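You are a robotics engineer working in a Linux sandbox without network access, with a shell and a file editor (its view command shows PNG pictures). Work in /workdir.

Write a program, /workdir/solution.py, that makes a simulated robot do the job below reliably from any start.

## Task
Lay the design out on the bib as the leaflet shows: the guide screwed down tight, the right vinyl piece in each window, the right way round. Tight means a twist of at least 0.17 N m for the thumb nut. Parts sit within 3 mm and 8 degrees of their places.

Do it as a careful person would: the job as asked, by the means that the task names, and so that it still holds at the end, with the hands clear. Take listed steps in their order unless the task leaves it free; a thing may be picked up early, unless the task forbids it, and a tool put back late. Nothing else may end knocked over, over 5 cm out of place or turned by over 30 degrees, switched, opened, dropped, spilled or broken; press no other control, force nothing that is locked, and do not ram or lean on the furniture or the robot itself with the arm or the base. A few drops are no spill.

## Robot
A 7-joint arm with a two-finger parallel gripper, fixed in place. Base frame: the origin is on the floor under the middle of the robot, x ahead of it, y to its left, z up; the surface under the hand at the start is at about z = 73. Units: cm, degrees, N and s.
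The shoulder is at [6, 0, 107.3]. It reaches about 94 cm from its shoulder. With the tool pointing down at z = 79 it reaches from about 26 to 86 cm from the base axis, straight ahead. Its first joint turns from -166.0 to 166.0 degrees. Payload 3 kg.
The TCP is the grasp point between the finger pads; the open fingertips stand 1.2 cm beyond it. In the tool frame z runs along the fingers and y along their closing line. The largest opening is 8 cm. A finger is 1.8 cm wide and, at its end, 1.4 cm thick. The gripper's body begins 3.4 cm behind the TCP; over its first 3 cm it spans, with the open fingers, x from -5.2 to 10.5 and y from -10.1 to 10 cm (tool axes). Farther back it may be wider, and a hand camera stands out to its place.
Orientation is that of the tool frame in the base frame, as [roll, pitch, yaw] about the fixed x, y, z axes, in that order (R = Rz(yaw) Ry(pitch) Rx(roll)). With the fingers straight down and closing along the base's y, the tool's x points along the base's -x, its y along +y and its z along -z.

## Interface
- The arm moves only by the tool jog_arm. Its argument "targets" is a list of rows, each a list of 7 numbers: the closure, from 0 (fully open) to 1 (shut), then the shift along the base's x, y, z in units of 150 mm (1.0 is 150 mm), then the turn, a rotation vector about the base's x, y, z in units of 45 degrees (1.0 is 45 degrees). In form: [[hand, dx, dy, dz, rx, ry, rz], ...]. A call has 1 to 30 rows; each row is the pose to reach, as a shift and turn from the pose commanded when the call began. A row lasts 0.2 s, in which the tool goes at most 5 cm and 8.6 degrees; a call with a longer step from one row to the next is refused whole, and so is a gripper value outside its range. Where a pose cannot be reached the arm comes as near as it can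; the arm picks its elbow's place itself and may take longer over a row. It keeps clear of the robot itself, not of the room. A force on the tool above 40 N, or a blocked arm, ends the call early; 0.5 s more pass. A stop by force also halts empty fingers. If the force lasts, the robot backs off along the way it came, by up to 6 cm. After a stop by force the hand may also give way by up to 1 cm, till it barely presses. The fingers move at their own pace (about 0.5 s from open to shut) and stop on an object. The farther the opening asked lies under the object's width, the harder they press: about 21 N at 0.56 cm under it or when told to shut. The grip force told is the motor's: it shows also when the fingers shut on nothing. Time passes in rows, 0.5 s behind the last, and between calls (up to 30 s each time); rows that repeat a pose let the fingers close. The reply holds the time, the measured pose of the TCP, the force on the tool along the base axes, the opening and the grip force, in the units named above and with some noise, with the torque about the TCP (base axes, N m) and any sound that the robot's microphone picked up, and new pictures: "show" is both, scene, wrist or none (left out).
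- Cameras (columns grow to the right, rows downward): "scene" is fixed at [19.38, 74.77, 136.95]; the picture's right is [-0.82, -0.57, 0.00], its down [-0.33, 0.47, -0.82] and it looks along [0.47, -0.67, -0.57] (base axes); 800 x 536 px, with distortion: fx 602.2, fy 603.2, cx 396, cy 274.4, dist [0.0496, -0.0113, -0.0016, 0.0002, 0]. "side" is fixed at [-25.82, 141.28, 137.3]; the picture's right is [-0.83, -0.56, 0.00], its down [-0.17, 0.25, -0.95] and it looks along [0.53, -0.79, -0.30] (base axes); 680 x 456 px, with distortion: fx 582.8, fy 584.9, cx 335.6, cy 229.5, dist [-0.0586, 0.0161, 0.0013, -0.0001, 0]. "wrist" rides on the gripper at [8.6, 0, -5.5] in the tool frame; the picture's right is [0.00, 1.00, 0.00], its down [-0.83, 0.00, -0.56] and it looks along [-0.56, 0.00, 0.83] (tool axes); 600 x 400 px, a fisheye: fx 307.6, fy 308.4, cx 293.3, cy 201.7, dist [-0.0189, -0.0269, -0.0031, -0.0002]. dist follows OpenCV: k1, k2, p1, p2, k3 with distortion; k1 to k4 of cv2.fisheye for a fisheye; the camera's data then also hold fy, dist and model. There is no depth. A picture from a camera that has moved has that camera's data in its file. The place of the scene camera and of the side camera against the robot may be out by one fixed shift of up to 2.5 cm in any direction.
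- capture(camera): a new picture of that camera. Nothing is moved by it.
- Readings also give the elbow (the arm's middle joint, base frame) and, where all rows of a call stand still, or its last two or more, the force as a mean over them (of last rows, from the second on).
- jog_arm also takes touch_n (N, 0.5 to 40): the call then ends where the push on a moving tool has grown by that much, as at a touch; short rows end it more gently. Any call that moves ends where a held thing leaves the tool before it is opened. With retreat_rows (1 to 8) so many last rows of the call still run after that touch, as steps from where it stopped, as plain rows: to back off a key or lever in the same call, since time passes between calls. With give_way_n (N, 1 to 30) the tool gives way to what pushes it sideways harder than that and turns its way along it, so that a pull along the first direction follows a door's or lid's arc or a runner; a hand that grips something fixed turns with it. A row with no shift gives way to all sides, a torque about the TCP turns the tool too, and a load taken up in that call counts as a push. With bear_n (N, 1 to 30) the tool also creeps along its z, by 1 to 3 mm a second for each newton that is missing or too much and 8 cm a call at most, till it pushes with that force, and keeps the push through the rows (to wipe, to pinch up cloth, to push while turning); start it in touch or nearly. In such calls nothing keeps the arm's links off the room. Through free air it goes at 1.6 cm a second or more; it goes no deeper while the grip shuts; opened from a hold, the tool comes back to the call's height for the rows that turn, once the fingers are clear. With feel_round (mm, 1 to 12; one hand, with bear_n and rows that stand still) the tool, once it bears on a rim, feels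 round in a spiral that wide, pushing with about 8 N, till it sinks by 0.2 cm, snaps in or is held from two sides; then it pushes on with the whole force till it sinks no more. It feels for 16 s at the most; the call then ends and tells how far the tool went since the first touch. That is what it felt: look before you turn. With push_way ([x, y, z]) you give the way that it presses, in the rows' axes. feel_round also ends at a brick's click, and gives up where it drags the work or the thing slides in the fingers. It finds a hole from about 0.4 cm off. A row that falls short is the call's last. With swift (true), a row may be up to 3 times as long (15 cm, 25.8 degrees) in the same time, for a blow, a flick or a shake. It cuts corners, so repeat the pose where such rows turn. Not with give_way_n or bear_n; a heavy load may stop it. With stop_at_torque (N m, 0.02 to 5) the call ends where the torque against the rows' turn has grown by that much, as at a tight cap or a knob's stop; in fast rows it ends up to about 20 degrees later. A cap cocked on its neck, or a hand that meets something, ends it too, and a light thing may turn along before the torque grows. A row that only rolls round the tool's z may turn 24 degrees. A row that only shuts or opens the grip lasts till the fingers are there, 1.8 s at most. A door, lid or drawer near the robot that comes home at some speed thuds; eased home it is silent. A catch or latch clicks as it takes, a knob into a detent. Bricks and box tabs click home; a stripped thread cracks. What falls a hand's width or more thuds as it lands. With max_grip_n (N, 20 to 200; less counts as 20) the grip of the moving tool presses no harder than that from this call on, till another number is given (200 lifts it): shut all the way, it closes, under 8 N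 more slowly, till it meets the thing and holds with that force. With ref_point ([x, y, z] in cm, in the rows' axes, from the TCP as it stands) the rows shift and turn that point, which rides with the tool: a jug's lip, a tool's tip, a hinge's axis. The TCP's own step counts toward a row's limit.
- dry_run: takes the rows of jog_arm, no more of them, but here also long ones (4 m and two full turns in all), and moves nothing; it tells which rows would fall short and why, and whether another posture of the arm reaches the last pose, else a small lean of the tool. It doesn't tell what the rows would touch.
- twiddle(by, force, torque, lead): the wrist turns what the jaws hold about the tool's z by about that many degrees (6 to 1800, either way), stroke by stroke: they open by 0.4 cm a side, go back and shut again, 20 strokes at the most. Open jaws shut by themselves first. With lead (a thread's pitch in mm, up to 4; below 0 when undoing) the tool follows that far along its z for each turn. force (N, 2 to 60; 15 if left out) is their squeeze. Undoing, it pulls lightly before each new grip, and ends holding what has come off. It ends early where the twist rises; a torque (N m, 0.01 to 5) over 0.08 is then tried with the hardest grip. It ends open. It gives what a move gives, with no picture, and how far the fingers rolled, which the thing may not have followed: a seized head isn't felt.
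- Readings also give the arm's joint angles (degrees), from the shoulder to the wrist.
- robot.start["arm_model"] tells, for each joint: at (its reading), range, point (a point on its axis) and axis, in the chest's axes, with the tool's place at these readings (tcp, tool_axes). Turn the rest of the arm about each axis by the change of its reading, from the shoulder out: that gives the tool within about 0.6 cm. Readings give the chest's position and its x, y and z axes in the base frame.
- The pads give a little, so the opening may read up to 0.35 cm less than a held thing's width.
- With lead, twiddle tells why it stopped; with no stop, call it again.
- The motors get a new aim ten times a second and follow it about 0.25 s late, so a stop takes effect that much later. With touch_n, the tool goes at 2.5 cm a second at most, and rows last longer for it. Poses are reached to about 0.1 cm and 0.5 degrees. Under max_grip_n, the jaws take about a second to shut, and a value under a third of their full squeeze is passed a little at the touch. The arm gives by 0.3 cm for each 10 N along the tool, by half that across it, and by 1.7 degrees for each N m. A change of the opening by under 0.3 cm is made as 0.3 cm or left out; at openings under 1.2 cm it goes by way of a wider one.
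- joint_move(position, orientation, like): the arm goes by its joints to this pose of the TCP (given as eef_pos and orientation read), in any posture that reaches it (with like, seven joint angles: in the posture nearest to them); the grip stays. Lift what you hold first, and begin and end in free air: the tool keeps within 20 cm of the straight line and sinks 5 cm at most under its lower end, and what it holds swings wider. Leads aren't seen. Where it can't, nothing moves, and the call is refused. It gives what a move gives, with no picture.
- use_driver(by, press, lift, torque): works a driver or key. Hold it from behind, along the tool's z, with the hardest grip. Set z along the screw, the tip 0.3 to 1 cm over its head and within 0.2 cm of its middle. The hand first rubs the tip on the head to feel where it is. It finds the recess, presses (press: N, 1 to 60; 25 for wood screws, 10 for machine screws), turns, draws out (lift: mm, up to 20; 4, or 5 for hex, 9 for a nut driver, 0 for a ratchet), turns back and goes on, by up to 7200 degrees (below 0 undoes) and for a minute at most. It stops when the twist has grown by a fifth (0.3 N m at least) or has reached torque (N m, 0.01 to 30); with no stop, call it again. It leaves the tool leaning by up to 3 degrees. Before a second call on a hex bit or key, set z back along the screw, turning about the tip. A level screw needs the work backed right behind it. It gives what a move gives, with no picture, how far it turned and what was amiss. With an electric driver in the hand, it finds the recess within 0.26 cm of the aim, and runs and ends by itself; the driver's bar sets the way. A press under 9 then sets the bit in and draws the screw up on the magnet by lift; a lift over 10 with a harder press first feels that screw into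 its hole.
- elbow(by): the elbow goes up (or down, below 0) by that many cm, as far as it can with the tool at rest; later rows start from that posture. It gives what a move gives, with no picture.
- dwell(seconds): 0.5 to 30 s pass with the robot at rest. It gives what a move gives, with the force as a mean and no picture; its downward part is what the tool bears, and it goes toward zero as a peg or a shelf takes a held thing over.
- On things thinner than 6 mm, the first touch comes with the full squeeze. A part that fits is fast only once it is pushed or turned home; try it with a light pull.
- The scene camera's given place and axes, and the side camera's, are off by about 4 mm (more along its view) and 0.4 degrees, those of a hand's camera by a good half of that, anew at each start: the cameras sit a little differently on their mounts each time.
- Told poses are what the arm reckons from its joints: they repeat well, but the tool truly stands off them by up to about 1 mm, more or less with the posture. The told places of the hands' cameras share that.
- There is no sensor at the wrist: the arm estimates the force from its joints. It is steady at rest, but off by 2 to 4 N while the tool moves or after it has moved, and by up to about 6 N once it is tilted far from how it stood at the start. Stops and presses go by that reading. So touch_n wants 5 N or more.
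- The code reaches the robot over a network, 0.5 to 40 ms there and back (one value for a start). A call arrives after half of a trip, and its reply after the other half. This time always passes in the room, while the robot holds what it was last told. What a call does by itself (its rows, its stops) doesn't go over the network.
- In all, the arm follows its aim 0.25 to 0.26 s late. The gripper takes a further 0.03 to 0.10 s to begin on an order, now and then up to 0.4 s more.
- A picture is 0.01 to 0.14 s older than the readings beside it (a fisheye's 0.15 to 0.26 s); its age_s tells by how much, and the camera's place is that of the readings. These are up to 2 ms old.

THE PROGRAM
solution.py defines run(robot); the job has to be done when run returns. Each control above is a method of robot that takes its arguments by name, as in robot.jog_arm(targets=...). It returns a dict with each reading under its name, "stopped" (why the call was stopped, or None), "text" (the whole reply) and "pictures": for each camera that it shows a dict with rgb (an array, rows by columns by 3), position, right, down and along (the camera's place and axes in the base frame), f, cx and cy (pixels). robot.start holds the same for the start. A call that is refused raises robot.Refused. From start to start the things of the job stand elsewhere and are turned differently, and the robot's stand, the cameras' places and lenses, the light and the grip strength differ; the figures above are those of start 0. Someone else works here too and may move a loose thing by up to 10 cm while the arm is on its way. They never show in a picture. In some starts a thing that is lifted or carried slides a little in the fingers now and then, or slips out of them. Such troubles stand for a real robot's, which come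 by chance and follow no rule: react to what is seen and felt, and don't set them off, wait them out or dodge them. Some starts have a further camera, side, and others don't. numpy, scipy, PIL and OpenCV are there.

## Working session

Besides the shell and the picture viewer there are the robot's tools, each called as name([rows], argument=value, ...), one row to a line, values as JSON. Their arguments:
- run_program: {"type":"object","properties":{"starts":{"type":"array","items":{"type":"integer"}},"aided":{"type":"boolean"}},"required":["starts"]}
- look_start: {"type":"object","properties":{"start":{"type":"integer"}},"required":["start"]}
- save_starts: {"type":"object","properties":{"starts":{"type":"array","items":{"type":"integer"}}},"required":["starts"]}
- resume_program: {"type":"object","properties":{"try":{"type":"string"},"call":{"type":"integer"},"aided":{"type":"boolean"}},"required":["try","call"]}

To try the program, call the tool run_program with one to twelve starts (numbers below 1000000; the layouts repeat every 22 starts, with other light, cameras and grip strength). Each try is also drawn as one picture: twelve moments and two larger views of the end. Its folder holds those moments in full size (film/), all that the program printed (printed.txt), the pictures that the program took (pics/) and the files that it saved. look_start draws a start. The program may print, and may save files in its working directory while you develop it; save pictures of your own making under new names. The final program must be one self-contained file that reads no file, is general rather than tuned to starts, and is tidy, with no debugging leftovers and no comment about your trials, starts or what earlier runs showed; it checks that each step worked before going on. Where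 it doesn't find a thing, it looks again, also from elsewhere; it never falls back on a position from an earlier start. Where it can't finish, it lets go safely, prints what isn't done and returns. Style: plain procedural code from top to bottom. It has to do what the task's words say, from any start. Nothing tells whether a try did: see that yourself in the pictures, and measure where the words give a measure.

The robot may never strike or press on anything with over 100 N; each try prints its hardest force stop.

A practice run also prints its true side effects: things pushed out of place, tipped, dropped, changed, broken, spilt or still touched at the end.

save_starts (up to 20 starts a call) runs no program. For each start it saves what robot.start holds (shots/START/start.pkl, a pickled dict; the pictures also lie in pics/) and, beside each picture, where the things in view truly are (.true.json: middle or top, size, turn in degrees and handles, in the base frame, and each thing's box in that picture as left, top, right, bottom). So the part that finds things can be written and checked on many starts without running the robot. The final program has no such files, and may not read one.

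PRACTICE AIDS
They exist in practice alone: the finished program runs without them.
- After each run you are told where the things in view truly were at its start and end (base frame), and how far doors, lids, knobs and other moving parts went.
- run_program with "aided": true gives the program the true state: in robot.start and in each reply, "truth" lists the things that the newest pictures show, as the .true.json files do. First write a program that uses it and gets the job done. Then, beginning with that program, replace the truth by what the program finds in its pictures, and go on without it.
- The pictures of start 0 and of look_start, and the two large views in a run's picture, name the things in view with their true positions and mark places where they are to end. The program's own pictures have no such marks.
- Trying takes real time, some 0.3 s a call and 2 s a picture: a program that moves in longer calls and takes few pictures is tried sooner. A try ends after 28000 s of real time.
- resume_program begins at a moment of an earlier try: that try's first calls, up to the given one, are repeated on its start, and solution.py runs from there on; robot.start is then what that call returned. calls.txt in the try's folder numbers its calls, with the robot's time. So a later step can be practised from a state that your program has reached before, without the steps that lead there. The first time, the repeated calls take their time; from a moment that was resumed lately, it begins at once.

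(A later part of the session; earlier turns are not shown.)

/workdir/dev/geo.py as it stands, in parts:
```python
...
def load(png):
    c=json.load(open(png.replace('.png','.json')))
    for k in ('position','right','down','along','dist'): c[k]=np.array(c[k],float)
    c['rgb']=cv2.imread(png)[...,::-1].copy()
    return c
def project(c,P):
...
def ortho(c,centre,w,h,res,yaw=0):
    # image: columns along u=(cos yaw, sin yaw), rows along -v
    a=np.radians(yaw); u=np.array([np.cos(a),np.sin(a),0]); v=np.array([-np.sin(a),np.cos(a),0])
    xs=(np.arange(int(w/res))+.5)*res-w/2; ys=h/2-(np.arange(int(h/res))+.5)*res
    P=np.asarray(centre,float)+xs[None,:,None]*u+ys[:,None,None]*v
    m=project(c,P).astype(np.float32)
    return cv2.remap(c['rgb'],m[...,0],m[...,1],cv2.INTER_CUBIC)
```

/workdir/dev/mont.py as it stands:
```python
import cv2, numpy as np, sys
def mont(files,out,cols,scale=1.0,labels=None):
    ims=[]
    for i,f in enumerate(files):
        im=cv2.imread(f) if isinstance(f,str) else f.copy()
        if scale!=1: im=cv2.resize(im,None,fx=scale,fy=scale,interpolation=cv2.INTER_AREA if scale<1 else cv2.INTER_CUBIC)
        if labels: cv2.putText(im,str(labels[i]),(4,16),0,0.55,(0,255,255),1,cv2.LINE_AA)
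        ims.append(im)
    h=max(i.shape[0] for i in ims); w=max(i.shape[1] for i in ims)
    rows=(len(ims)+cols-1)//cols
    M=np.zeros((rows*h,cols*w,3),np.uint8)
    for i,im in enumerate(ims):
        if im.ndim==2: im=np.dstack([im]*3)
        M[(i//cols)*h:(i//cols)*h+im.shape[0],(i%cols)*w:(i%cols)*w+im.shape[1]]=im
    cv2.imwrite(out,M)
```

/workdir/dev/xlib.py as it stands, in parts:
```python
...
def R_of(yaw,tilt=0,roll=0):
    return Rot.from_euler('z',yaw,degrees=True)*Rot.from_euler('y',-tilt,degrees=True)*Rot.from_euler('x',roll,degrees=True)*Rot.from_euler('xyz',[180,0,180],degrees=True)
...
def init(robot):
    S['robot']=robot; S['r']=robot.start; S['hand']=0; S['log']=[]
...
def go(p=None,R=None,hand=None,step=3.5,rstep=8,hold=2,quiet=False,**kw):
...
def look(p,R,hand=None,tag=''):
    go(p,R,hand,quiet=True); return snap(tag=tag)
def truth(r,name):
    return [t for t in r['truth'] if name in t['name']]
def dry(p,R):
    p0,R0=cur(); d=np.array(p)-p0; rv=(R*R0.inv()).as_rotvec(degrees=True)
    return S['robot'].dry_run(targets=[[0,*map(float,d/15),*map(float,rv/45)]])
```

View /workdir/dev/a.png

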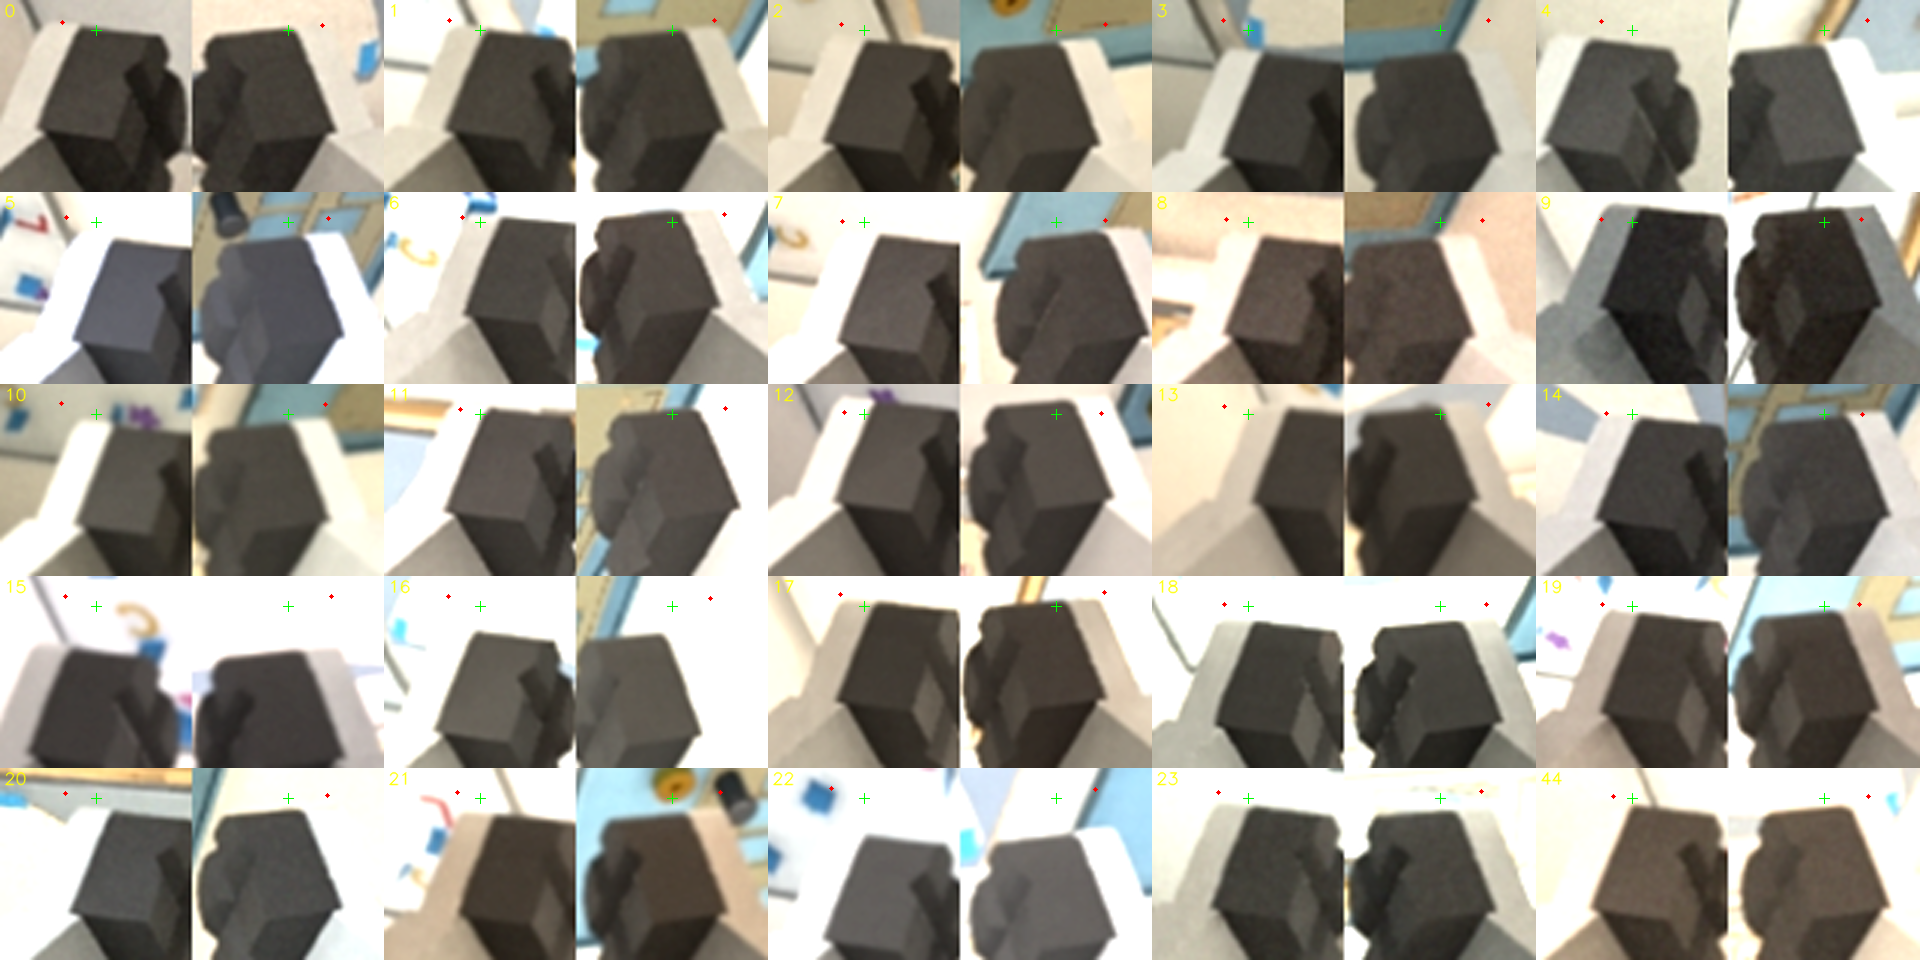

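```bash
cd /workdir/dev; python3 -c "
import pickle,numpy as np
from scipy.spatial.transform import Rotation as R
L=pickle.load(open('../runs/005_start0/log.pkl','rb'))
for l in L:
    if l['cam']!='wrist':continue
    w=l['pic'];r=l['read']
    Rt=R.from_euler('xyz',r['orientation'],degrees=True).as_matrix()
    print(l['tag'],r['eef_pos'],r['orientation'],(Rt.T@(w['position']-r['eef_pos'])).round(2),(Rt.T@w['along']).round(3),(Rt.T@w['right']).round(3),w['age_s'])
print(L[0]['read'].keys()); print(L[0]['read']['text']); print(L[0]['truth'])
"
```

```text
stud [67.49, 13.68, 78.61] [-180.0, 0.0, -179.9] [ 8.55  0.11 -5.57] [-0.562  0.001  0.827] [ 0.001  1.    -0.   ] 0.199
stud [64.47, 13.74, 78.45] [-180.0, 0.0, -179.9] [ 8.56  0.09 -5.58] [-0.562  0.001  0.827] [ 0.001  1.    -0.001] 0.213
stud [63.52, 17.67, 78.53] [-179.9, 0.1, -90.3] [ 8.47 -0.01 -5.61] [-0.563  0.001  0.827] [0.002 1.    0.   ] 0.189
stud [63.51, 14.03, 78.44] [179.9, -0.1, -90.0] [ 8.46  0.01 -5.59] [-0.563  0.002  0.826] [ 0.002  1.    -0.001] 0.193
nut [62.01, 28.57, 77.02] [179.9, 0.2, -179.9] [ 8.57  0.1  -5.57] [-0.561  0.001  0.828] [ 0.001  1.    -0.001] 0.186
nut [58.15, 28.56, 76.92] [-179.9, -0.1, 179.6] [ 8.57  0.12 -5.6 ] [-0.562  0.002  0.827] [ 0.002  1.    -0.001] 0.189
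knob [69.26, 34.15, 79.02] [179.9, 0.1, -179.9] [ 8.57  0.08 -5.55] [-0.562  0.002  0.827] [ 0.002  1.    -0.001] 0.186
knob [69.35, 34.08, 79.01] [179.8, -0.1, 90.2] [ 8.66 -0.02 -5.6 ] [-0.562 -0.     0.827] [0.002 1.    0.001] 0.208
U [44.85, -14.86, 77.5] [-180.0, -0.1, 135.9] [ 8.65  0.08 -5.58] [-0.561  0.001  0.828] [ 0.001  1.    -0.001] 0.188
U [44.8, -9.16, 77.46] [-179.9, -0.1, -133.9] [ 8.49  0.1  -5.61] [-0.562  0.001  0.827] [ 0.002  1.    -0.001] 0.208
U [39.16, -9.32, 77.56] [179.7, 0.1, -44.0] [ 8.49 -0.07 -5.57] [-0.564  0.001  0.826] [0.001 1.    0.   ] 0.183
w8 [44.99, -5.01, 84.92] [-179.9, 0.0, 179.8] [ 8.53  0.1  -5.6 ] [-0.561  0.001  0.828] [ 0.002  1.    -0.   ] 0.207
w4 [44.99, -5.01, 84.92] [-179.9, 0.0, 179.8] [ 8.53  0.1  -5.6 ] [-0.561  0.001  0.828] [ 0.002  1.    -0.   ] 0.187
w2 [44.99, -5.01, 84.92] [-179.9, 0.0, 179.8] [ 8.53  0.1  -5.6 ] [-0.561  0.001  0.828] [ 0.002  1.    -0.   ] 0.2
w1 [44.99, -5.01, 84.92] [-179.9, 0.0, 179.8] [ 8.53  0.1  -5.6 ] [-0.561  0.001  0.828] [ 0.002  1.    -0.   ] 0.214
w0 [44.99, -5.01, 84.92] [-179.9, 0.0, 179.8] [ 8.53  0.1  -5.6 ] [-0.561  0.001  0.828] [ 0.002  1.    -0.   ] 0.203
dict_keys(['stopped', 'text', 'clock', 'eef_pos', 'orientation', 'ft_force', 'mean force', 'moment', 'grip_width', 'finger_force', 'joint angles', 'elbow', "joints allow a turn about the tool's z of", 'chest position', 'chest axes', 'truth'])
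clock: 4.9
eef_pos: [67.49, 13.68, 78.61]
orientation: [-180.0, 0.0, -179.9]
ft_force: [-0.7, -0.3, 1.6]
mean force: [-0.85, -0.38, 1.24]
moment: [0.15, 0.06, -0.02]
grip_width: 8.0
finger_force: 0.1
joint angles: [13.3, 38.7, -0.8, 107.9, 0.9, 33.4, 11.9]
elbow: [31.48, 5.89, 126.79]
joints allow a turn about the tool's z of: [140.0, -250.0]
chest position: [-0.0, -0.0, 107.3]
chest axes: [[1.0, 0.0, 0.0], [0.0, 1.0, 0.0], [0.0, 0.0, 1.0]]
[{'name': 'pressing jig', 'centre': [67.9, 3.4, 75.0], 'size': [32.0, 22.0, 4.1], 'yaw': -91.0, 'tilt': 0, 'foot_top_z': [73.0, 77.1]}, {'name': 'vinyl letter', 'centre': [61.5, -17.6, 74.5], 'size': [3.0, 3.8, 2.0], 'yaw': 168.0, 'tilt': 0, 'foot_top_z': [73.5, 75.5]}, {'name': 'vinyl letter', 'centre': [42.0, -12.1, 74.0], 'size': [3.0, 3.8, 2.0], 'yaw': -134.0, 'tilt': 0, 'foot_top_z': [73.0, 75.0]}, {'name': 'vinyl heart motif', 'centre': [70.6, -19.9, 74.5], 'size': [3.0, 3.8, 2.0], 'yaw': -15.0, 'tilt': 0, 'foot_top_z': [73.5, 75.5]}, {'name': 'vinyl letter', 'centre': [82.1, -22.9, 74.5], 'size': [3.0, 3.8, 2.0], 'yaw': 95.0, 'tilt': 0, 'foot_top_z': [73.5, 75.5]}, {'name': 'vinyl letter', 'centre': [81.6, -35.6, 74.5], 'size': [3.0, 3.8, 2.0], 'yaw': 39.0, 'tilt': 0, 'foot_top_z': [73.5, 75.5]}, {'name': 'vinyl diamond motif', 'centre': [75.2, -28.4, 74.5], 'size': [3.0, 3.8, 2.0], 'yaw': 53.0, 'tilt': 0, 'foot_top_z': [73.5, 75.5]}, {'name': 'vinyl letter', 'centre': [82.6, -29.6, 74.5], 'size': [3.0, 3.8, 2.0], 'yaw': 63.0, 'tilt': 0, 'foot_top_z': [73.5, 75.5]}, {'name': 'vinyl flower motif', 'centre': [67.0, -27.1, 74.5], 'size': [3.0, 3.8, 2.0], 'yaw': -177.0, 'tilt': 0, 'foot_top_z': [73.5, 75.5]}, {'name': 'placement guide', 'centre': [69.3, 40.9, 75.0], 'size': [23.4, 15.6, 3.1], 'yaw': -179.0, 'tilt': 0, 'foot_top_z':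 [73.5, 76.6]}, {'name': 'thumb nut', 'centre': [58.1, 28.6, 74.2], 'size': [2.5, 2.5, 1.4], 'yaw': 43.0, 'tilt': 0, 'foot_top_z': [73.5, 74.9]}, {'name': 'thumb nut', 'centre': [81.7, 28.6, 74.2], 'size': [2.5, 2.5, 1.4], 'yaw': -94.0, 'tilt': 0, 'foot_top_z': [73.5, 74.9]}, {'name': 'guide tray', 'centre': [69.4, 37.8, 73.6], 'size': [26.0, 32.0, 1.3], 'yaw': -89.0, 'tilt': 0, 'foot_top_z': [73.0, 74.3]}, {'name': 'bib design leaflet', 'centre': [96.5, 4.5, 86.3], 'size': [42.0, 19.3, 26.5], 'yaw': -90.0, 'tilt': 0, 'foot_top_z': [73.0, 99.5]}, {'name': 'transfer tray', 'centre': [70.0, -28.0, 73.6], 'size': [26.0, 32.0, 1.3], 'yaw': -90.0, 'tilt': 0, 'foot_top_z': [73.0, 74.3]}, {'name': 'vinyl star motif', 'centre': [59.2, -28.0, 74.5], 'size': [3.0, 3.8, 2.0], 'yaw': -98.0, 'tilt': 0, 'foot_top_z': [73.5, 75.5]}]
```

```bash
cd /workdir; cat >> dev/xlib.py <<'E'
def view(t,dist,yaw,tilt,tag='',off=8,roll=0):
    R=R_of(yaw,tilt,roll); a=np.radians(34.2-off)
    d=R.apply([-np.sin(a),0,np.cos(a)])
    p=np.array(t,float)-d*dist-R.apply([8.56,0,-5.56])
    r=dry(p,R)
    if 'every row' not in r['text']: print('skip',tag,p,r['text']); return
    print(tag,p.round(1)); return look(p,R,tag=tag)
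E
cat > dev/x2.py <<'E'
def run(robot):
    init(robot)
    T=robot.start['truth']
    G=np.array(truth(robot.start,'placement')[0]['centre']);G[2]=73.8
    J=np.array(truth(robot.start,'pressing')[0]['centre']);J[2]=75
    go([60,30,95],R_of(0))
    for d,yaw,tilt in ((24,30,-20),(18,30,0),(14,30,0),(16,-20,0),(16,-60,0),(16,-60,-15),(15,75,0),(22,75,-10),(15,120,0),(20,120,-15),(16,165,0),(16,200,0),(20,200,-20),(18,110,15),(18,30,20)):
        view(G+[-2,-2,0],d,yaw,tilt,'guide')
    go([62,10,95],R_of(0))
    for d,yaw,tilt in ((28,0,-15),(22,0,-10),(18,0,0),(20,-45,0),(20,-90,0),(26,-90,-15),(20,45,0),(20,90,0),(26,90,-15),(20,135,0),(20,180,0),(26,180,-20)):
        view(J+[-1,0,0],d,yaw,tilt,'jig')
    go([62,0,95],R_of(90))
    go([55,-15,90],R_of(0))
    for t in sorted([t for t in T if 'vinyl' in t['name']],key=lambda t:t['centre'][0]):
        c=np.array(t['centre']); c[2]=t['foot_top_z'][0]
        for yaw,tilt,d in ((-80,0,13),(-20,-5,12.5),(50,0,13)):
            view(c,d,yaw,tilt,'piece %.1f %.1f %.0f %.1f'%(c[0],c[1],t['yaw'],c[2]))
    go([60,-28,92],R_of(0))
    for y in (-35,-5,25,50):
        for x in (40,62):
            look([x,y,100],R_of(0,-15),tag='scan')
E
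cat dev/xlib.py dev/x2.py > solution.py
```

```text
(no output)
```

run_program(starts=[0,15], aided=true)

```text
start 0: the program ran to its end; ended at 158 s after 172 calls; force stops 0; side effects: none; picture: runs/006_start0/film.png
truly, at the start (base frame, cm): pressing jig middle [67.9, 3.4, 75.0], turned -91.0 degrees; vinyl letter middle [61.5, -17.6, 74.5], turned 168.0 degrees; vinyl letter middle [42.0, -12.1, 74.0], turned -134.0 degrees; vinyl heart motif middle [70.6, -19.9, 74.5], turned -15.0 degrees; vinyl letter middle [82.1, -22.9, 74.5], turned 95.0 degrees; vinyl letter middle [81.6, -35.6, 74.5], turned 39.0 degrees; vinyl diamond motif middle [75.2, -28.4, 74.5], turned 53.0 degrees; vinyl letter middle [82.6, -29.6, 74.5], turned 63.0 degrees; vinyl flower motif middle [67.0, -27.1, 74.5], turned -177.0 degrees; placement guide middle [69.3, 40.9, 75.0], turned -179.0 degrees; thumb nut middle [58.1, 28.6, 74.2], turned 43.0 degrees; thumb nut middle [81.7, 28.6, 74.2], turned -94.0 degrees; vinyl star motif middle [59.2, -28.0, 74.5], turned -98.0 degrees; transfer tray middle [70.0, -28.0, 73.6], turned -90.0 degrees; vinyl ring motif middle [66.4, -35.2, 74.5], turned -85.0 degrees
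truly, at the end (base frame, cm): pressing jig middle [67.9, 3.4, 75.0], turned -91.0 degrees; vinyl letter middle [59.9, -22.8, 74.5], turned 168.0 degrees; vinyl letter middle [42.0, -12.1, 74.0], turned -134.0 degrees; vinyl heart motif middle [70.6, -19.9, 74.5], turned -15.0 degrees; vinyl letter middle [82.1, -22.9, 74.5], turned 95.0 degrees; vinyl letter middle [81.6, -35.6, 74.5], turned 39.0 degrees; vinyl diamond motif middle [75.2, -28.4, 74.5], turned 53.0 degrees; vinyl letter middle [82.6, -29.6, 74.5], turned 63.0 degrees; vinyl flower motif middle [67.0, -27.1, 74.5], turned -177.0 degrees; placement guide middle [69.3, 40.9, 75.0], turned -179.0 degrees; thumb nut middle [58.1, 28.6, 74.2], turned 43.0 degrees; thumb nut middle [81.7, 28.6, 74.2], turned -94.0 degrees; guide tray middle [69.4, 37.8, 73.6], turned -89.0 degrees
-19.9 -15 73.5 [ 72.4 -17.7  79.6]
piece 75.2 -28.4 53 73.5 [ 75.7 -31.2  79.6]
piece 75.2 -28.4 53 73.5 [ 78.5 -29.6  78.9]
piece 75.2 -28.4 53 73.5 [ 77.  -26.2  79.6]
skip piece 81.6 -35.6 39 73.5 [ 82.08976147 -38.37757534  79.60435881] would fall short: row 1 (row 1: the arm is stretched; short by 6.4 cm and 62.0 degrees; no clear posture reaches the last pose from here)
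skip piece 81.6 -35.6 39 73.5 [ 84.91009879 -36.80477743  78.86915184] would fall short: row 1 (row 1: the arm is stretched; short by 8.5 cm and 45.0 degrees; no clear posture reaches the last pose from here)
skip piece 81.6 -35.6 39 73.5 [ 83.41293355 -33.43942993  79.60435881] would fall short: row 1 (row 1: the arm is stretched; short by 4.4 cm and 0.0 degrees; no clear posture reaches the last pose from here)
skip piece 82.1 -22.9 95 73.5 [ 82.58976147 -25.67757534  79.60435881] would fall short: row 1 (row 1: the arm is stretched; short by 0.3 cm and 3.0 degrees; no clear posture reaches the last pose from here; it does with the tool turned by [5.0, -30.0, 0.0] degrees about the base axes)
skip piece 82.1 -22.9 95 73.5 [ 85.41009879 -24.10477743  78.86915184] would fall short: row 1 (row 1: the arm is stretched; short by 4.2 cm and 33.0 degrees; no clear posture reaches the last pose from here)
skip piece 82.1 -22.9 95 73.5 [ 83.91293355 -20.73942993  79.60435881] would fall short: row 1 (row 1: the arm is stretched; short by 0.3 cm and 0.0 degrees; no clear posture reaches the last pose from here; it does with the tool turned by [-19.0, -23.0, 0.0] degrees about the base axes)
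skip piece 82.6 -29.6 63 73.5 [ 83.08976147 -32.37757534  79.60435881] would fall short: row 1 (row 1: the arm is stretched; short by 3.5 cm and 49.0 degrees; no clear posture reaches the last pose from here)
skip piece 82.6 -29.6 63 73.5 [ 85.91009879 -30.80477743  78.86915184] would fall short: row 1 (row 1: the arm is stretched; short by 6.1 cm and 42.0 degrees; no clear posture reaches the last pose from here)
skip piece 82.6 -29.6 63 73.5 [ 84.41293355 -27.43942993  79.60435881] would fall short: row 1 (row 1: the arm is stretched; short by 2.8 cm and 0.0 degrees; no clear posture reaches the last pose from here)
go [ 60. -28.  92.] clock: 136.8 | eef_pos: [60.0, -28.05, 91.95] | orientation: [-179.9, 0.1, -179.8] | ft_force: [-0.8, 0.1, 1.0] | mean force: [-1.11, -0.4, 0.7] | moment: [0.16, 0.07, 0.09] | grip_width: 8.0 | finger_force: 0.1 | joint angles: [-19.8, 21.1, -8.0, 113.9, 4.0, 45.1, -30.3]

start 15: the program ran to its end; ended at 182 s after 182 calls; force stops 0; side effects: none; picture: runs/006_start15/film.png
truly, at the start (base frame, cm): pressing jig middle [67.6, 9.5, 75.0], turned -91.0 degrees; vinyl letter middle [45.4, -30.0, 74.0], turned -129.0 degrees; vinyl letter middle [59.2, -30.2, 74.5], turned -87.0 degrees; vinyl heart motif middle [80.7, -28.8, 74.5], turned -126.0 degrees; vinyl letter middle [65.5, -19.4, 74.5], turned 103.0 degrees; vinyl letter middle [82.3, -17.3, 74.5], turned -134.0 degrees; vinyl diamond motif middle [72.7, -24.3, 74.5], turned 86.0 degrees; vinyl letter middle [73.6, -30.2, 74.5], turned -80.0 degrees; vinyl flower motif middle [74.7, -13.7, 74.5], turned 131.0 degrees; placement guide middle [68.0, 44.4, 75.0], turned -2.0 degrees; thumb nut middle [63.3, 34.0, 74.2], turned 88.0 degrees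; thumb nut middle [69.7, 32.6, 74.2], turned 174.0 degrees; vinyl star motif middle [59.2, -23.0, 74.5], turned -98.0 degrees; transfer tray middle [70.0, -23.0, 73.6], turned -90.0 degrees; vinyl ring motif middle [66.4, -30.2, 74.5], turned -85.0 degrees
truly, at the end (base frame, cm): pressing jig middle [67.6, 9.5, 75.0], turned -91.0 degrees; vinyl letter middle [45.4, -30.0, 74.0], turned -129.0 degrees; vinyl letter middle [59.2, -30.2, 74.5], turned -87.0 degrees; vinyl heart motif middle [80.7, -28.8, 74.5], turned -126.0 degrees; vinyl letter middle [65.5, -19.4, 74.5], turned 103.0 degrees; vinyl letter middle [82.3, -17.3, 74.5], turned -134.0 degrees; vinyl diamond motif middle [72.7, -24.3, 74.5], turned 86.0 degrees; vinyl letter middle [73.6, -30.2, 74.5], turned -80.0 degrees; vinyl flower motif middle [74.7, -13.7, 74.5], turned 131.0 degrees; placement guide middle [68.0, 44.4, 75.0], turned -2.0 degrees; thumb nut middle [63.3, 34.0, 74.2], turned 88.0 degrees; thumb nut middle [69.7, 32.6, 74.2], turned 174.0 degrees; guide tray middle [68.7, 43.0, 73.6], turned -92.0 degrees
7 -31.2  78.4]
piece 45.4 -30.0 -129 73.0 [ 47.2 -27.8  79.1]
piece 59.2 -30.2 -87 73.5 [ 59.7 -33.   79.6]
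piece 59.2 -30.2 -87 73.5 [ 62.5 -31.4  78.9]
piece 59.2 -30.2 -87 73.5 [ 61.  -28.   79.6]
piece 59.2 -23.0 -98 73.5 [ 59.7 -25.8  79.6]
piece 59.2 -23.0 -98 73.5 [ 62.5 -24.2  78.9]
piece 59.2 -23.0 -98 73.5 [ 61.  -20.8  79.6]
piece 65.5 -19.4 103 73.5 [ 66.  -22.2  79.6]
piece 65.5 -19.4 103 73.5 [ 68.8 -20.6  78.9]
piece 65.5 -19.4 103 73.5 [ 67.3 -17.2  79.6]
piece 66.4 -30.2 -85 73.5 [ 66.9 -33.   79.6]
piece 66.4 -30.2 -85 73.5 [ 69.7 -31.4  78.9]
piece 66.4 -30.2 -85 73.5 [ 68.2 -28.   79.6]
piece 72.7 -24.3 86 73.5 [ 73.2 -27.1  79.6]
piece 72.7 -24.3 86 73.5 [ 76.  -25.5  78.9]
piece 72.7 -24.3 86 73.5 [ 74.5 -22.1  79.6]
piece 73.6 -30.2 -80 73.5 [ 74.1 -33.   79.6]
piece 73.6 -30.2 -80 73.5 [ 76.9 -31.4  78.9]
piece 73.6 -30.2 -80 73.5 [ 75.4 -28.   79.6]
piece 74.7 -13.7 131 73.5 [ 75.2 -16.5  79.6]
piece 74.7 -13.7 131 73.5 [ 78.  -14.9  78.9]
piece 74.7 -13.7 131 73.5 [ 76.5 -11.5  79.6]
skip piece 80.7 -28.8 -126 73.5 [ 81.18976147 -31.57757534  79.60435881] would fall short: row 1 (row 1: the arm is stretched; short by 1.9 cm and 11.0 degrees; no clear posture reaches the last pose from here; it does with the tool turned by [5.0, -30.0, 0.0] degrees about the base axes)
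skip piece 80.7 -28.8 -126 73.5 [ 84.01009879 -30.00477743  78.86915184] would fall short: row 1 (row 1: the arm is stretched; short by 6.7 cm and 24.0 degrees; no clear posture reaches the last pose from here)
skip piece 80.7 -28.8 -126 73.5 [ 82.51293355 -26.63942993  79.60435881] would fall short: row 1 (row 1: the arm is stretched; short by 1.0 cm and 0.0 degrees; no clear posture reaches the last pose from here; it does with the tool turned by [-19.0, -23.0, 0.0] degrees about the base axes)
piece 82.3 -17.3 -134 73.5 [ 82.8 -20.1  79.6]
skip piece 82.3 -17.3 -134 73.5 [ 85.61009879 -18.50477743  78.86915184] would fall short: row 1 (row 1: the arm is stretched; short by 2.5 cm and 43.0 degrees; no clear posture reaches the last pose from here; it does with the tool turned by [-10.0, -28.0, 0.0] degrees about the base axes)
piece 82.3 -17.3 -134 73.5 [ 84.1 -15.1  79.6]
go [ 60. -28.  92.] clock: 160.0 | eef_pos: [60.03, -27.91, 92.01] | orientation: [179.5, 0.3, -179.9] | ft_force: [1.5, -1.4, -0.4] | mean force: [1.08, -1.22, -0.05] | moment: [0.3, 0.31, 0.05] | grip_width: 8.0 | finger_force: 0.0 | joint angles: [-10.3, 21.8, -18.0, 113.8, 10.0, 45.8, -34.2]
```

```bash
cd /workdir/dev; cat > ba1.py <<'E'
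from geo import *
import sys
from scipy.spatial.transform import Rotation as Rot
from scipy.optimize import least_squares
from scipy.ndimage import map_coordinates, gaussian_filter1d
def T(R,p):
    M=np.eye(4);M[:3,:3]=R;M[:3,3]=p;return M
def se3(v): return T(Rot.from_rotvec(v[3:]).as_matrix(),v[:3])
def tool(l):
    r=l['read'];return T(Rot.from_euler('xyz',r['orientation'],degrees=True).as_matrix(),r['eef_pos'])
def told(c): 
    R=np.array([c['right'],c['down'],c['along']]).T; return T(Rot.from_matrix(R).as_matrix(),c['position'])
def proj(c,C,P):
    d=dict(c);d.update(position=C[:3,3],right=C[:3,0],down=C[:3,1],along=C[:3,2]);return project(d,P)
def app(M,P): return P@M[:3,:3].T+M[:3,3]
a=np.radians(34.2)
X0=T(np.array([[0,1,0],[-np.cos(a),0,-np.sin(a)],[-np.sin(a),0,np.cos(a)]]).T,[8.56,0,-5.56])
g0=np.array([3.6,1.63,2.03,1.9,-3.1,-4.3,11.4,7.5,0.0])
def model(g):
    px,hw,hh,y1,y2,y3,bx,by,b0=g
    R=[(px*k,y1,hw,hh,4) for k in range(-2,3)]+[(-px,y2,hw,hh,4),(0,y3,hw,hh,4),(px,y2,hw,hh,4),(0,b0,bx,by,20)]
    P=[];D=[]
    for x,y,w,h,n in R:
        t=((np.arange(n)+.5)/n*2-1)*0.9
        for s in(-1,1):
            P+=[(x+s*w,y+k*h,0) for k in t];D+=[(0,1,0)]*n
            P+=[(x+k*w,y+s*h,0) for k in t];D+=[(1,0,0)]*n
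    return np.array(P,float),np.array(D,float)
def ridge(c,C,P,D,R):
    g=np.log(c['rgb'].astype(np.float32)@np.array([.3,.5,.2],np.float32)+8)
    u=proj(c,C,P);t=proj(c,C,P+D*.05)-u;t/=np.linalg.norm(t,axis=1,keepdims=True);n=t[:,::-1]*[1,-1]
    s=np.arange(-R-3,R+3.01,.5)
    pr=0
    for o in(-2,-1,0,1,2):
        q=u[:,None]+s[None,:,None]*n[:,None]+o*t[:,None]
        pr=pr+map_coordinates(g,[q[...,1],q[...,0]],order=1,mode='nearest')/5
    r=gaussian_filter1d(pr,2,axis=1,order=2)[:,5:-5]*4;s=s[5:-5]
    k=np.argmax(r[:,1:-1]*(1-.5*(s[1:-1]/R)**2),1)+1;i=np.arange(len(u))
    a,b,cc=r[i,k-1],r[i,k],r[i,k+1];off=s[k]+.5*np.clip(.5*(a-cc)/(a-2*b+cc-1e-9),-1,1)
    ok=(b>.03)&(u[:,0]>15)&(u[:,0]<585)&(u[:,1]>5)&(u[:,1]<395)&(np.hypot(u[:,0]-293,u[:,1]-202)<290)
    ok&=~((u[:,1]>270)&(abs(u[:,0]-293)>105))&(u[:,1]<370)
    return u+off[:,None]*n,n,ok
if __name__=='__main__':
  for run,G0 in(('006_start0',[69.3,40.9,73.8,-179]),('006_start15',[68,44.4,73.8,-2])):
    L=[l for l in pickle.load(open(f'../runs/{run}/log.pkl','rb')) if l['tag']=='guide']
    G=T(Rot.from_euler('z',G0[3],degrees=True).as_matrix(),G0[:3])
    for mode in('tool','told'):
        base=[tool(l)@X0 if mode=='tool' else told(l['pic']) for l in L]
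        x=np.zeros(12);g=g0.copy();per=np.zeros((len(L),6))
        P,D=model(g)
        # per view fits
        for i,l in enumerate(L):
            best=None
            for dx in(-.4,0,.4):
              for dy in(-.4,0,.4):
                v=np.array([dx,dy,0,0,0,0.])
                for R in(6,4,2):
                    q,n,ok=ridge(l['pic'],base[i]@se3(v),app(G,P),D@G[:3,:3].T,R)
                    f=lambda v:np.r_[((proj(l['pic'],base[i]@se3(v),app(G,P))-q)*n).sum(1)[ok],v[3:]*100]
                    s=least_squares(f,v,loss='cauchy',f_scale=R/4,max_nfev=6);v=s.x
                sc=(abs(s.fun)<.7).sum()
                if best is None or sc>best[0]:best=(sc,v)
            per[i]=best[1]
        obs=[ridge(l['pic'],base[i]@se3(per[i]),app(G,P),D@G[:3,:3].T,2) for i,l in enumerate(L)]
        def f(y,free):
            P,_=model(y[12:21]);W=app(G@se3(y[6:12]),P);r=[]
            for i,l in enumerate(L):
                q,n,ok=obs[i];C=base[i]@se3(y[:6])
                if free: C=C.copy();C[:3,3]+=y[21+3*i:24+3*i]
                r.append(((proj(l['pic'],C,W)-q)*n).sum(1)[ok])
            r.append([(y[12+3]-1.9)*1000])
            if free:r.append(y[21:]*10)
            return np.concatenate(r)
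        for free in(0,1):
            s=least_squares(f,np.r_[x,g,np.zeros(3*len(L)*free)],loss='soft_l1',f_scale=.5,args=(free,))
            y=s.x;print(run,mode,free,'med',np.median(abs(s.fun)).round(3),'X',(X0@se3(y[:6]))[:3,3].round(3),np.degrees(y[3:6]).round(2),'G',(G@se3(y[6:12]))[:3,3].round(2),np.degrees(y[9:12]).round(2),'g',y[12:21].round(3))
            if free:print('  dev std',y[21:].reshape(-1,3).std(0).round(3),abs(y[21:]).max().round(3))
E
time python3 ba1.py
```

```text
006_start0 tool 0 med 0.164 X [ 8.311  0.215 -5.391] [-0.04  0.02  0.22] G [69.33 41.02 73.9 ] [ 0.02 -0.01  0.1 ] g [ 3.591  1.627  2.027  1.9   -3.091 -4.289 11.335  7.443  0.104]
006_start0 tool 1 med 0.087 X [ 8.308  0.197 -5.362] [-0.05  0.09  0.12] G [69.32 41.02 73.88] [ 0.04 -0.02  0.23] g [ 3.59   1.626  2.026  1.9   -3.089 -4.287 11.328  7.44   0.103]
  dev std [0.016 0.011 0.03 ] 0.08
006_start0 told 0 med 0.187 X [ 8.316  0.191 -5.53 ] [-0.03  0.11  0.12] G [69.3  41.14 74.06] [-0.07 -0.05  0.35] g [ 3.595  1.628  2.029  1.9   -3.095 -4.294 11.349  7.45   0.104]
006_start0 told 1 med 0.085 X [ 8.307  0.207 -5.507] [-0.02  0.05  0.16] G [69.3  41.14 74.04] [ 0.   -0.07  0.29] g [ 3.594  1.628  2.029  1.9   -3.095 -4.294 11.341  7.449  0.1  ]
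  dev std [0.015 0.012 0.03 ] 0.099
006_start15 tool 0 med 0.381 X [ 8.464  0.225 -4.789] [-0.1  -0.02  0.47] G [67.99 44.23 73.88] [ 0.1   0.23 -0.16] g [ 3.572  1.611  2.013  1.9   -3.067 -4.258 11.274  7.407  0.106]
006_start15 tool 1 med 0.131 X [ 8.418  0.237 -4.798] [ 0.04 -0.03  0.25] G [67.99 44.23 73.88] [0.04 0.18 0.03] g [ 3.566  1.608  2.008  1.9   -3.057 -4.245 11.256  7.395  0.115]
  dev std [0.022 0.026 0.037] 0.067
006_start15 told 0 med 0.295 X [ 8.487  0.275 -4.925] [-0.06 -0.2   0.65] G [68.08 44.29 73.93] [ 0.14  0.22 -0.47] g [ 3.589  1.619  2.024  1.9   -3.093 -4.29  11.329  7.446  0.098]
006_start15 told 1 med 0.123 X [ 8.443  0.244 -4.922] [ 0.05 -0.04  0.28] G [68.06 44.29 73.94] [ 0.07  0.19 -0.07] g [ 3.582  1.615  2.017  1.9   -3.079 -4.271 11.304  7.427  0.107]
  dev std [0.016 0.028 0.038] 0.093
real	0m15.041s
user	0m22.140s
sys	0m0.112s
```

```bash
cd /workdir/dev; cat > cal0.py <<'E'
from ba1 import *
XC={0:X0@se3(np.r_[0,0,0,np.radians([-.05,.08,.14])]),15:X0@se3(np.r_[0,0,0,np.radians([.04,-.03,.25])])}
XC[0][:3,3]=[8.308,.2,-5.37];XC[15][:3,3]=[8.43,.235,-4.80]
def fixed(run,st):
    L=pickle.load(open(f'../runs/{run}/log.pkl','rb'));o=[]
    for l in L:
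        if l['cam']!='wrist':continue
        C=tool(l)@XC[st];c=dict(l['pic']);c.update(position=C[:3,3],right=C[:3,0],down=C[:3,1],along=C[:3,2],tag=l['tag'],tool=tool(l),truth=l['truth'],w=l['read']['grip_width']);o.append(c)
    return o
def plane(c,o,u,v,w,h,res):
    xs=(np.arange(int(w/res))+.5)*res-w/2; ys=h/2-(np.arange(int(h/res))+.5)*res
    P=np.asarray(o,float)+xs[None,:,None]*np.asarray(u,float)+ys[:,None,None]*np.asarray(v,float)
    m=project(c,P).astype(np.float32)
    return cv2.remap(c['rgb'],m[...,0],m[...,1],cv2.INTER_CUBIC)
def grid(im,res,step=1,gain=1.6):
    im=np.clip(im[...,::-1].astype(float)*gain,0,255).astype(np.uint8).copy()
    h,w=im.shape[:2]
    for k in range(-40,41):
        for j in range(-40,41):
            cv2.circle(im,(int(w/2+k*step/res),int(h/2+j*step/res)),2 if (k%5==0 and j%5==0) else 1,(0,0,255),-1)
    return im
E
cat > o2.py <<'E'
from cal0 import *
from mont import mont
C=[c for c in fixed('006_start0',0) if c['tag']=='jig']
for z in np.arange(74.7,75.4,.05):
    A=np.array([cv2.GaussianBlur(np.log(ortho(c,[67.9,3.4,z],8,8,0.04,-91).astype(np.float32).sum(2)+9),(0,0),1.5) for c in C])
    A=np.array([a-cv2.GaussianBlur(a,(0,0),5) for a in A]); print(round(z,2),(A.mean(0).var()/A.var()).round(3),end='; ')
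A=np.array([ortho(c,[67.9,3.4,75.0],34,24,0.02,-91) for c in C]).astype(float)
A/=np.array([np.median(a[500:700,700:1000]) for a in A])[:,None,None,None]/130
cv2.imwrite('a.png',grid(np.median(A,0),.02))
C=fixed('005_start0',0)
ims=[]
for c in C[:4]:
    o=np.array([63.5,13.9,75.0]);d=c['position']-o;u=np.cross([0,0,1],d);u/=np.linalg.norm(u)
    ims.append(grid(ortho(c,o,4,4,.01,-91),.01,.5));ims.append(grid(plane(c,o+[0,0,1],u,[0,0,1],4,4,.01),.01,.5))
mont(ims,'b.png',4)
E
python3 o2.py
```

```text
74.7 0.059; 74.75 0.068; 74.8 0.082; 74.85 0.102; 74.9 0.129; 74.95 0.165; 75.0 0.215; 75.05 0.283; 75.1 0.374; 75.15 0.484; 75.2 0.605; 75.25 0.714; 75.3 0.789; 75.35 0.809; 75.4 0.77; 
```

View /workdir/dev/a.png

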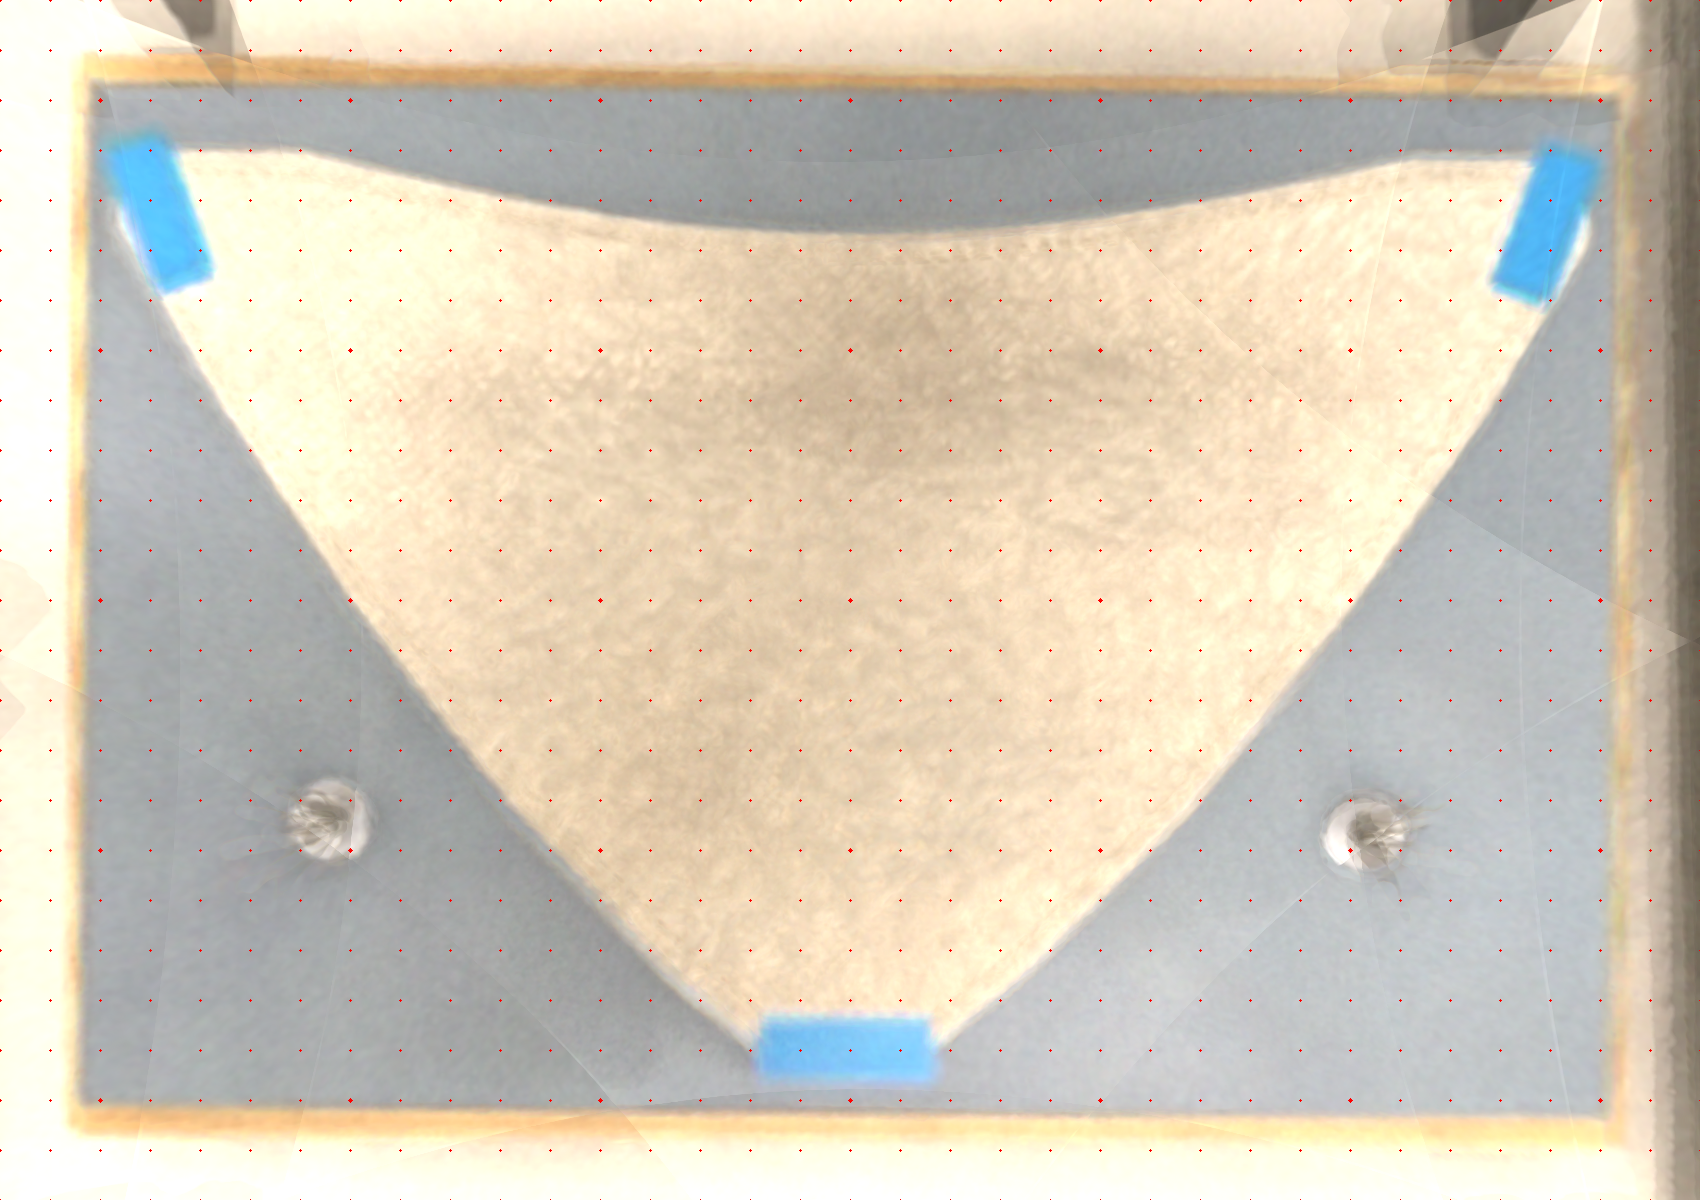

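View /workdir/dev/b.png

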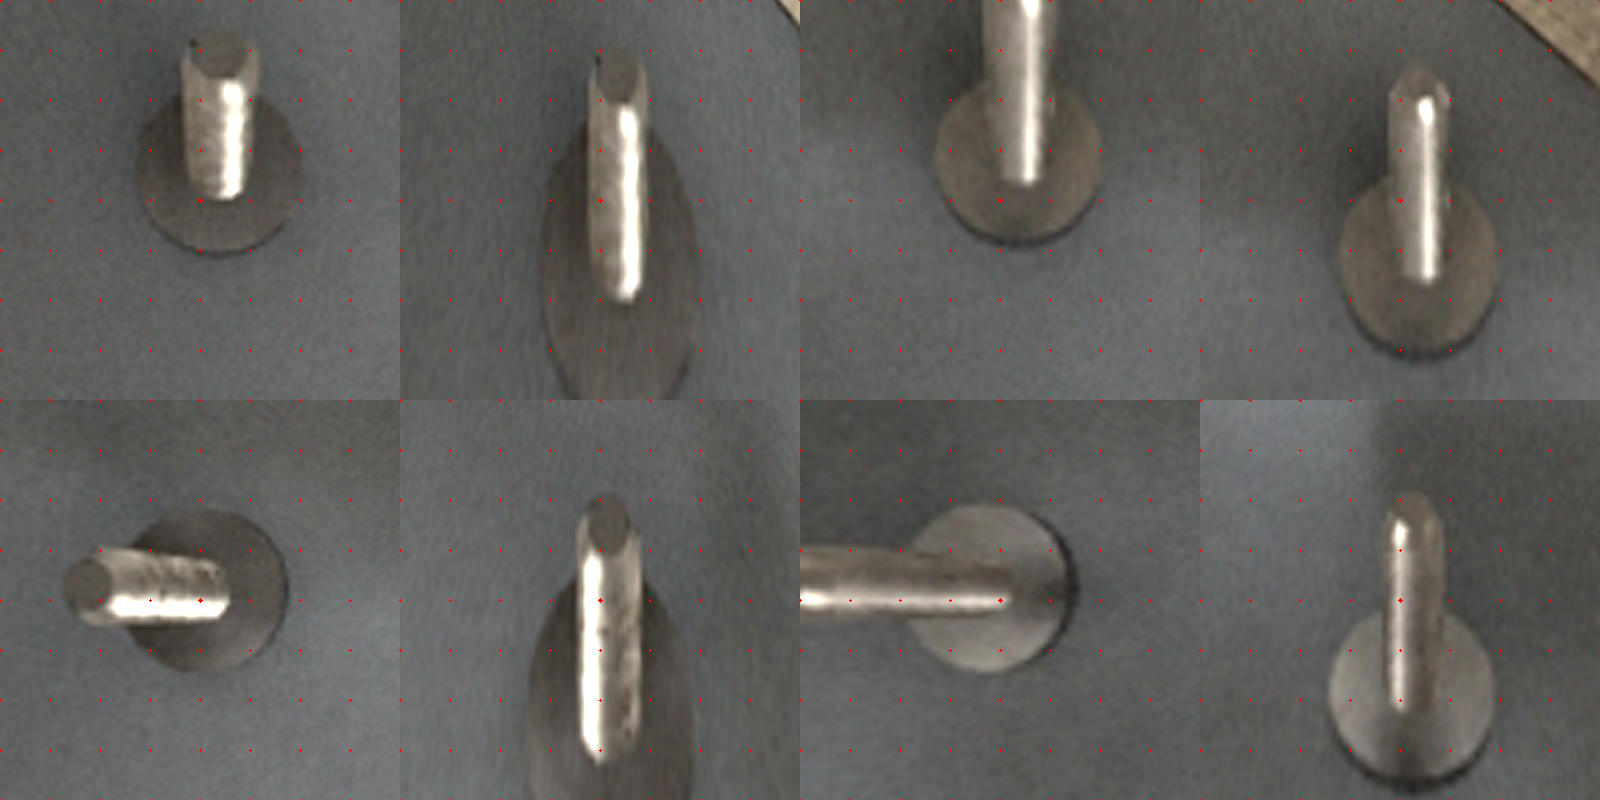

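```bash
cd /workdir/dev; cat > o3.py <<'E'
from cal0 import *
from mont import mont
C=[c for c in fixed('006_start0',0) if c['tag']=='jig']
A=np.array([ortho(c,[67.87,3.42,75.34],34,24,0.02,-91.4) for c in C]).astype(float)
A/=np.array([np.median(a[500:700,700:1000]) for a in A])[:,None,None,None]/130
M=np.median(A,0);np.save('jigortho.npy',M.astype(np.float32))
cv2.imwrite('a.png',grid(M,.02))
ims=[];lab=[]
for run,st in(('006_start0',0),('006_start15',15)):
  for c in fixed(run,st):
    if c['tag'].startswith('piece'):
        x,y,yaw,z=map(float,c['tag'].split()[1:])
        if st==0 and x<61 and x>50 or st==15 and x<60: continue
        ims.append(grid(ortho(c,[x,y,z+.07],5,5.6,.02,yaw),.02,.5));lab.append(c['tag'][6:16])
mont(ims,'b.png',8,1,lab)
E
python3 o3.py
```

```text
(no output)
```

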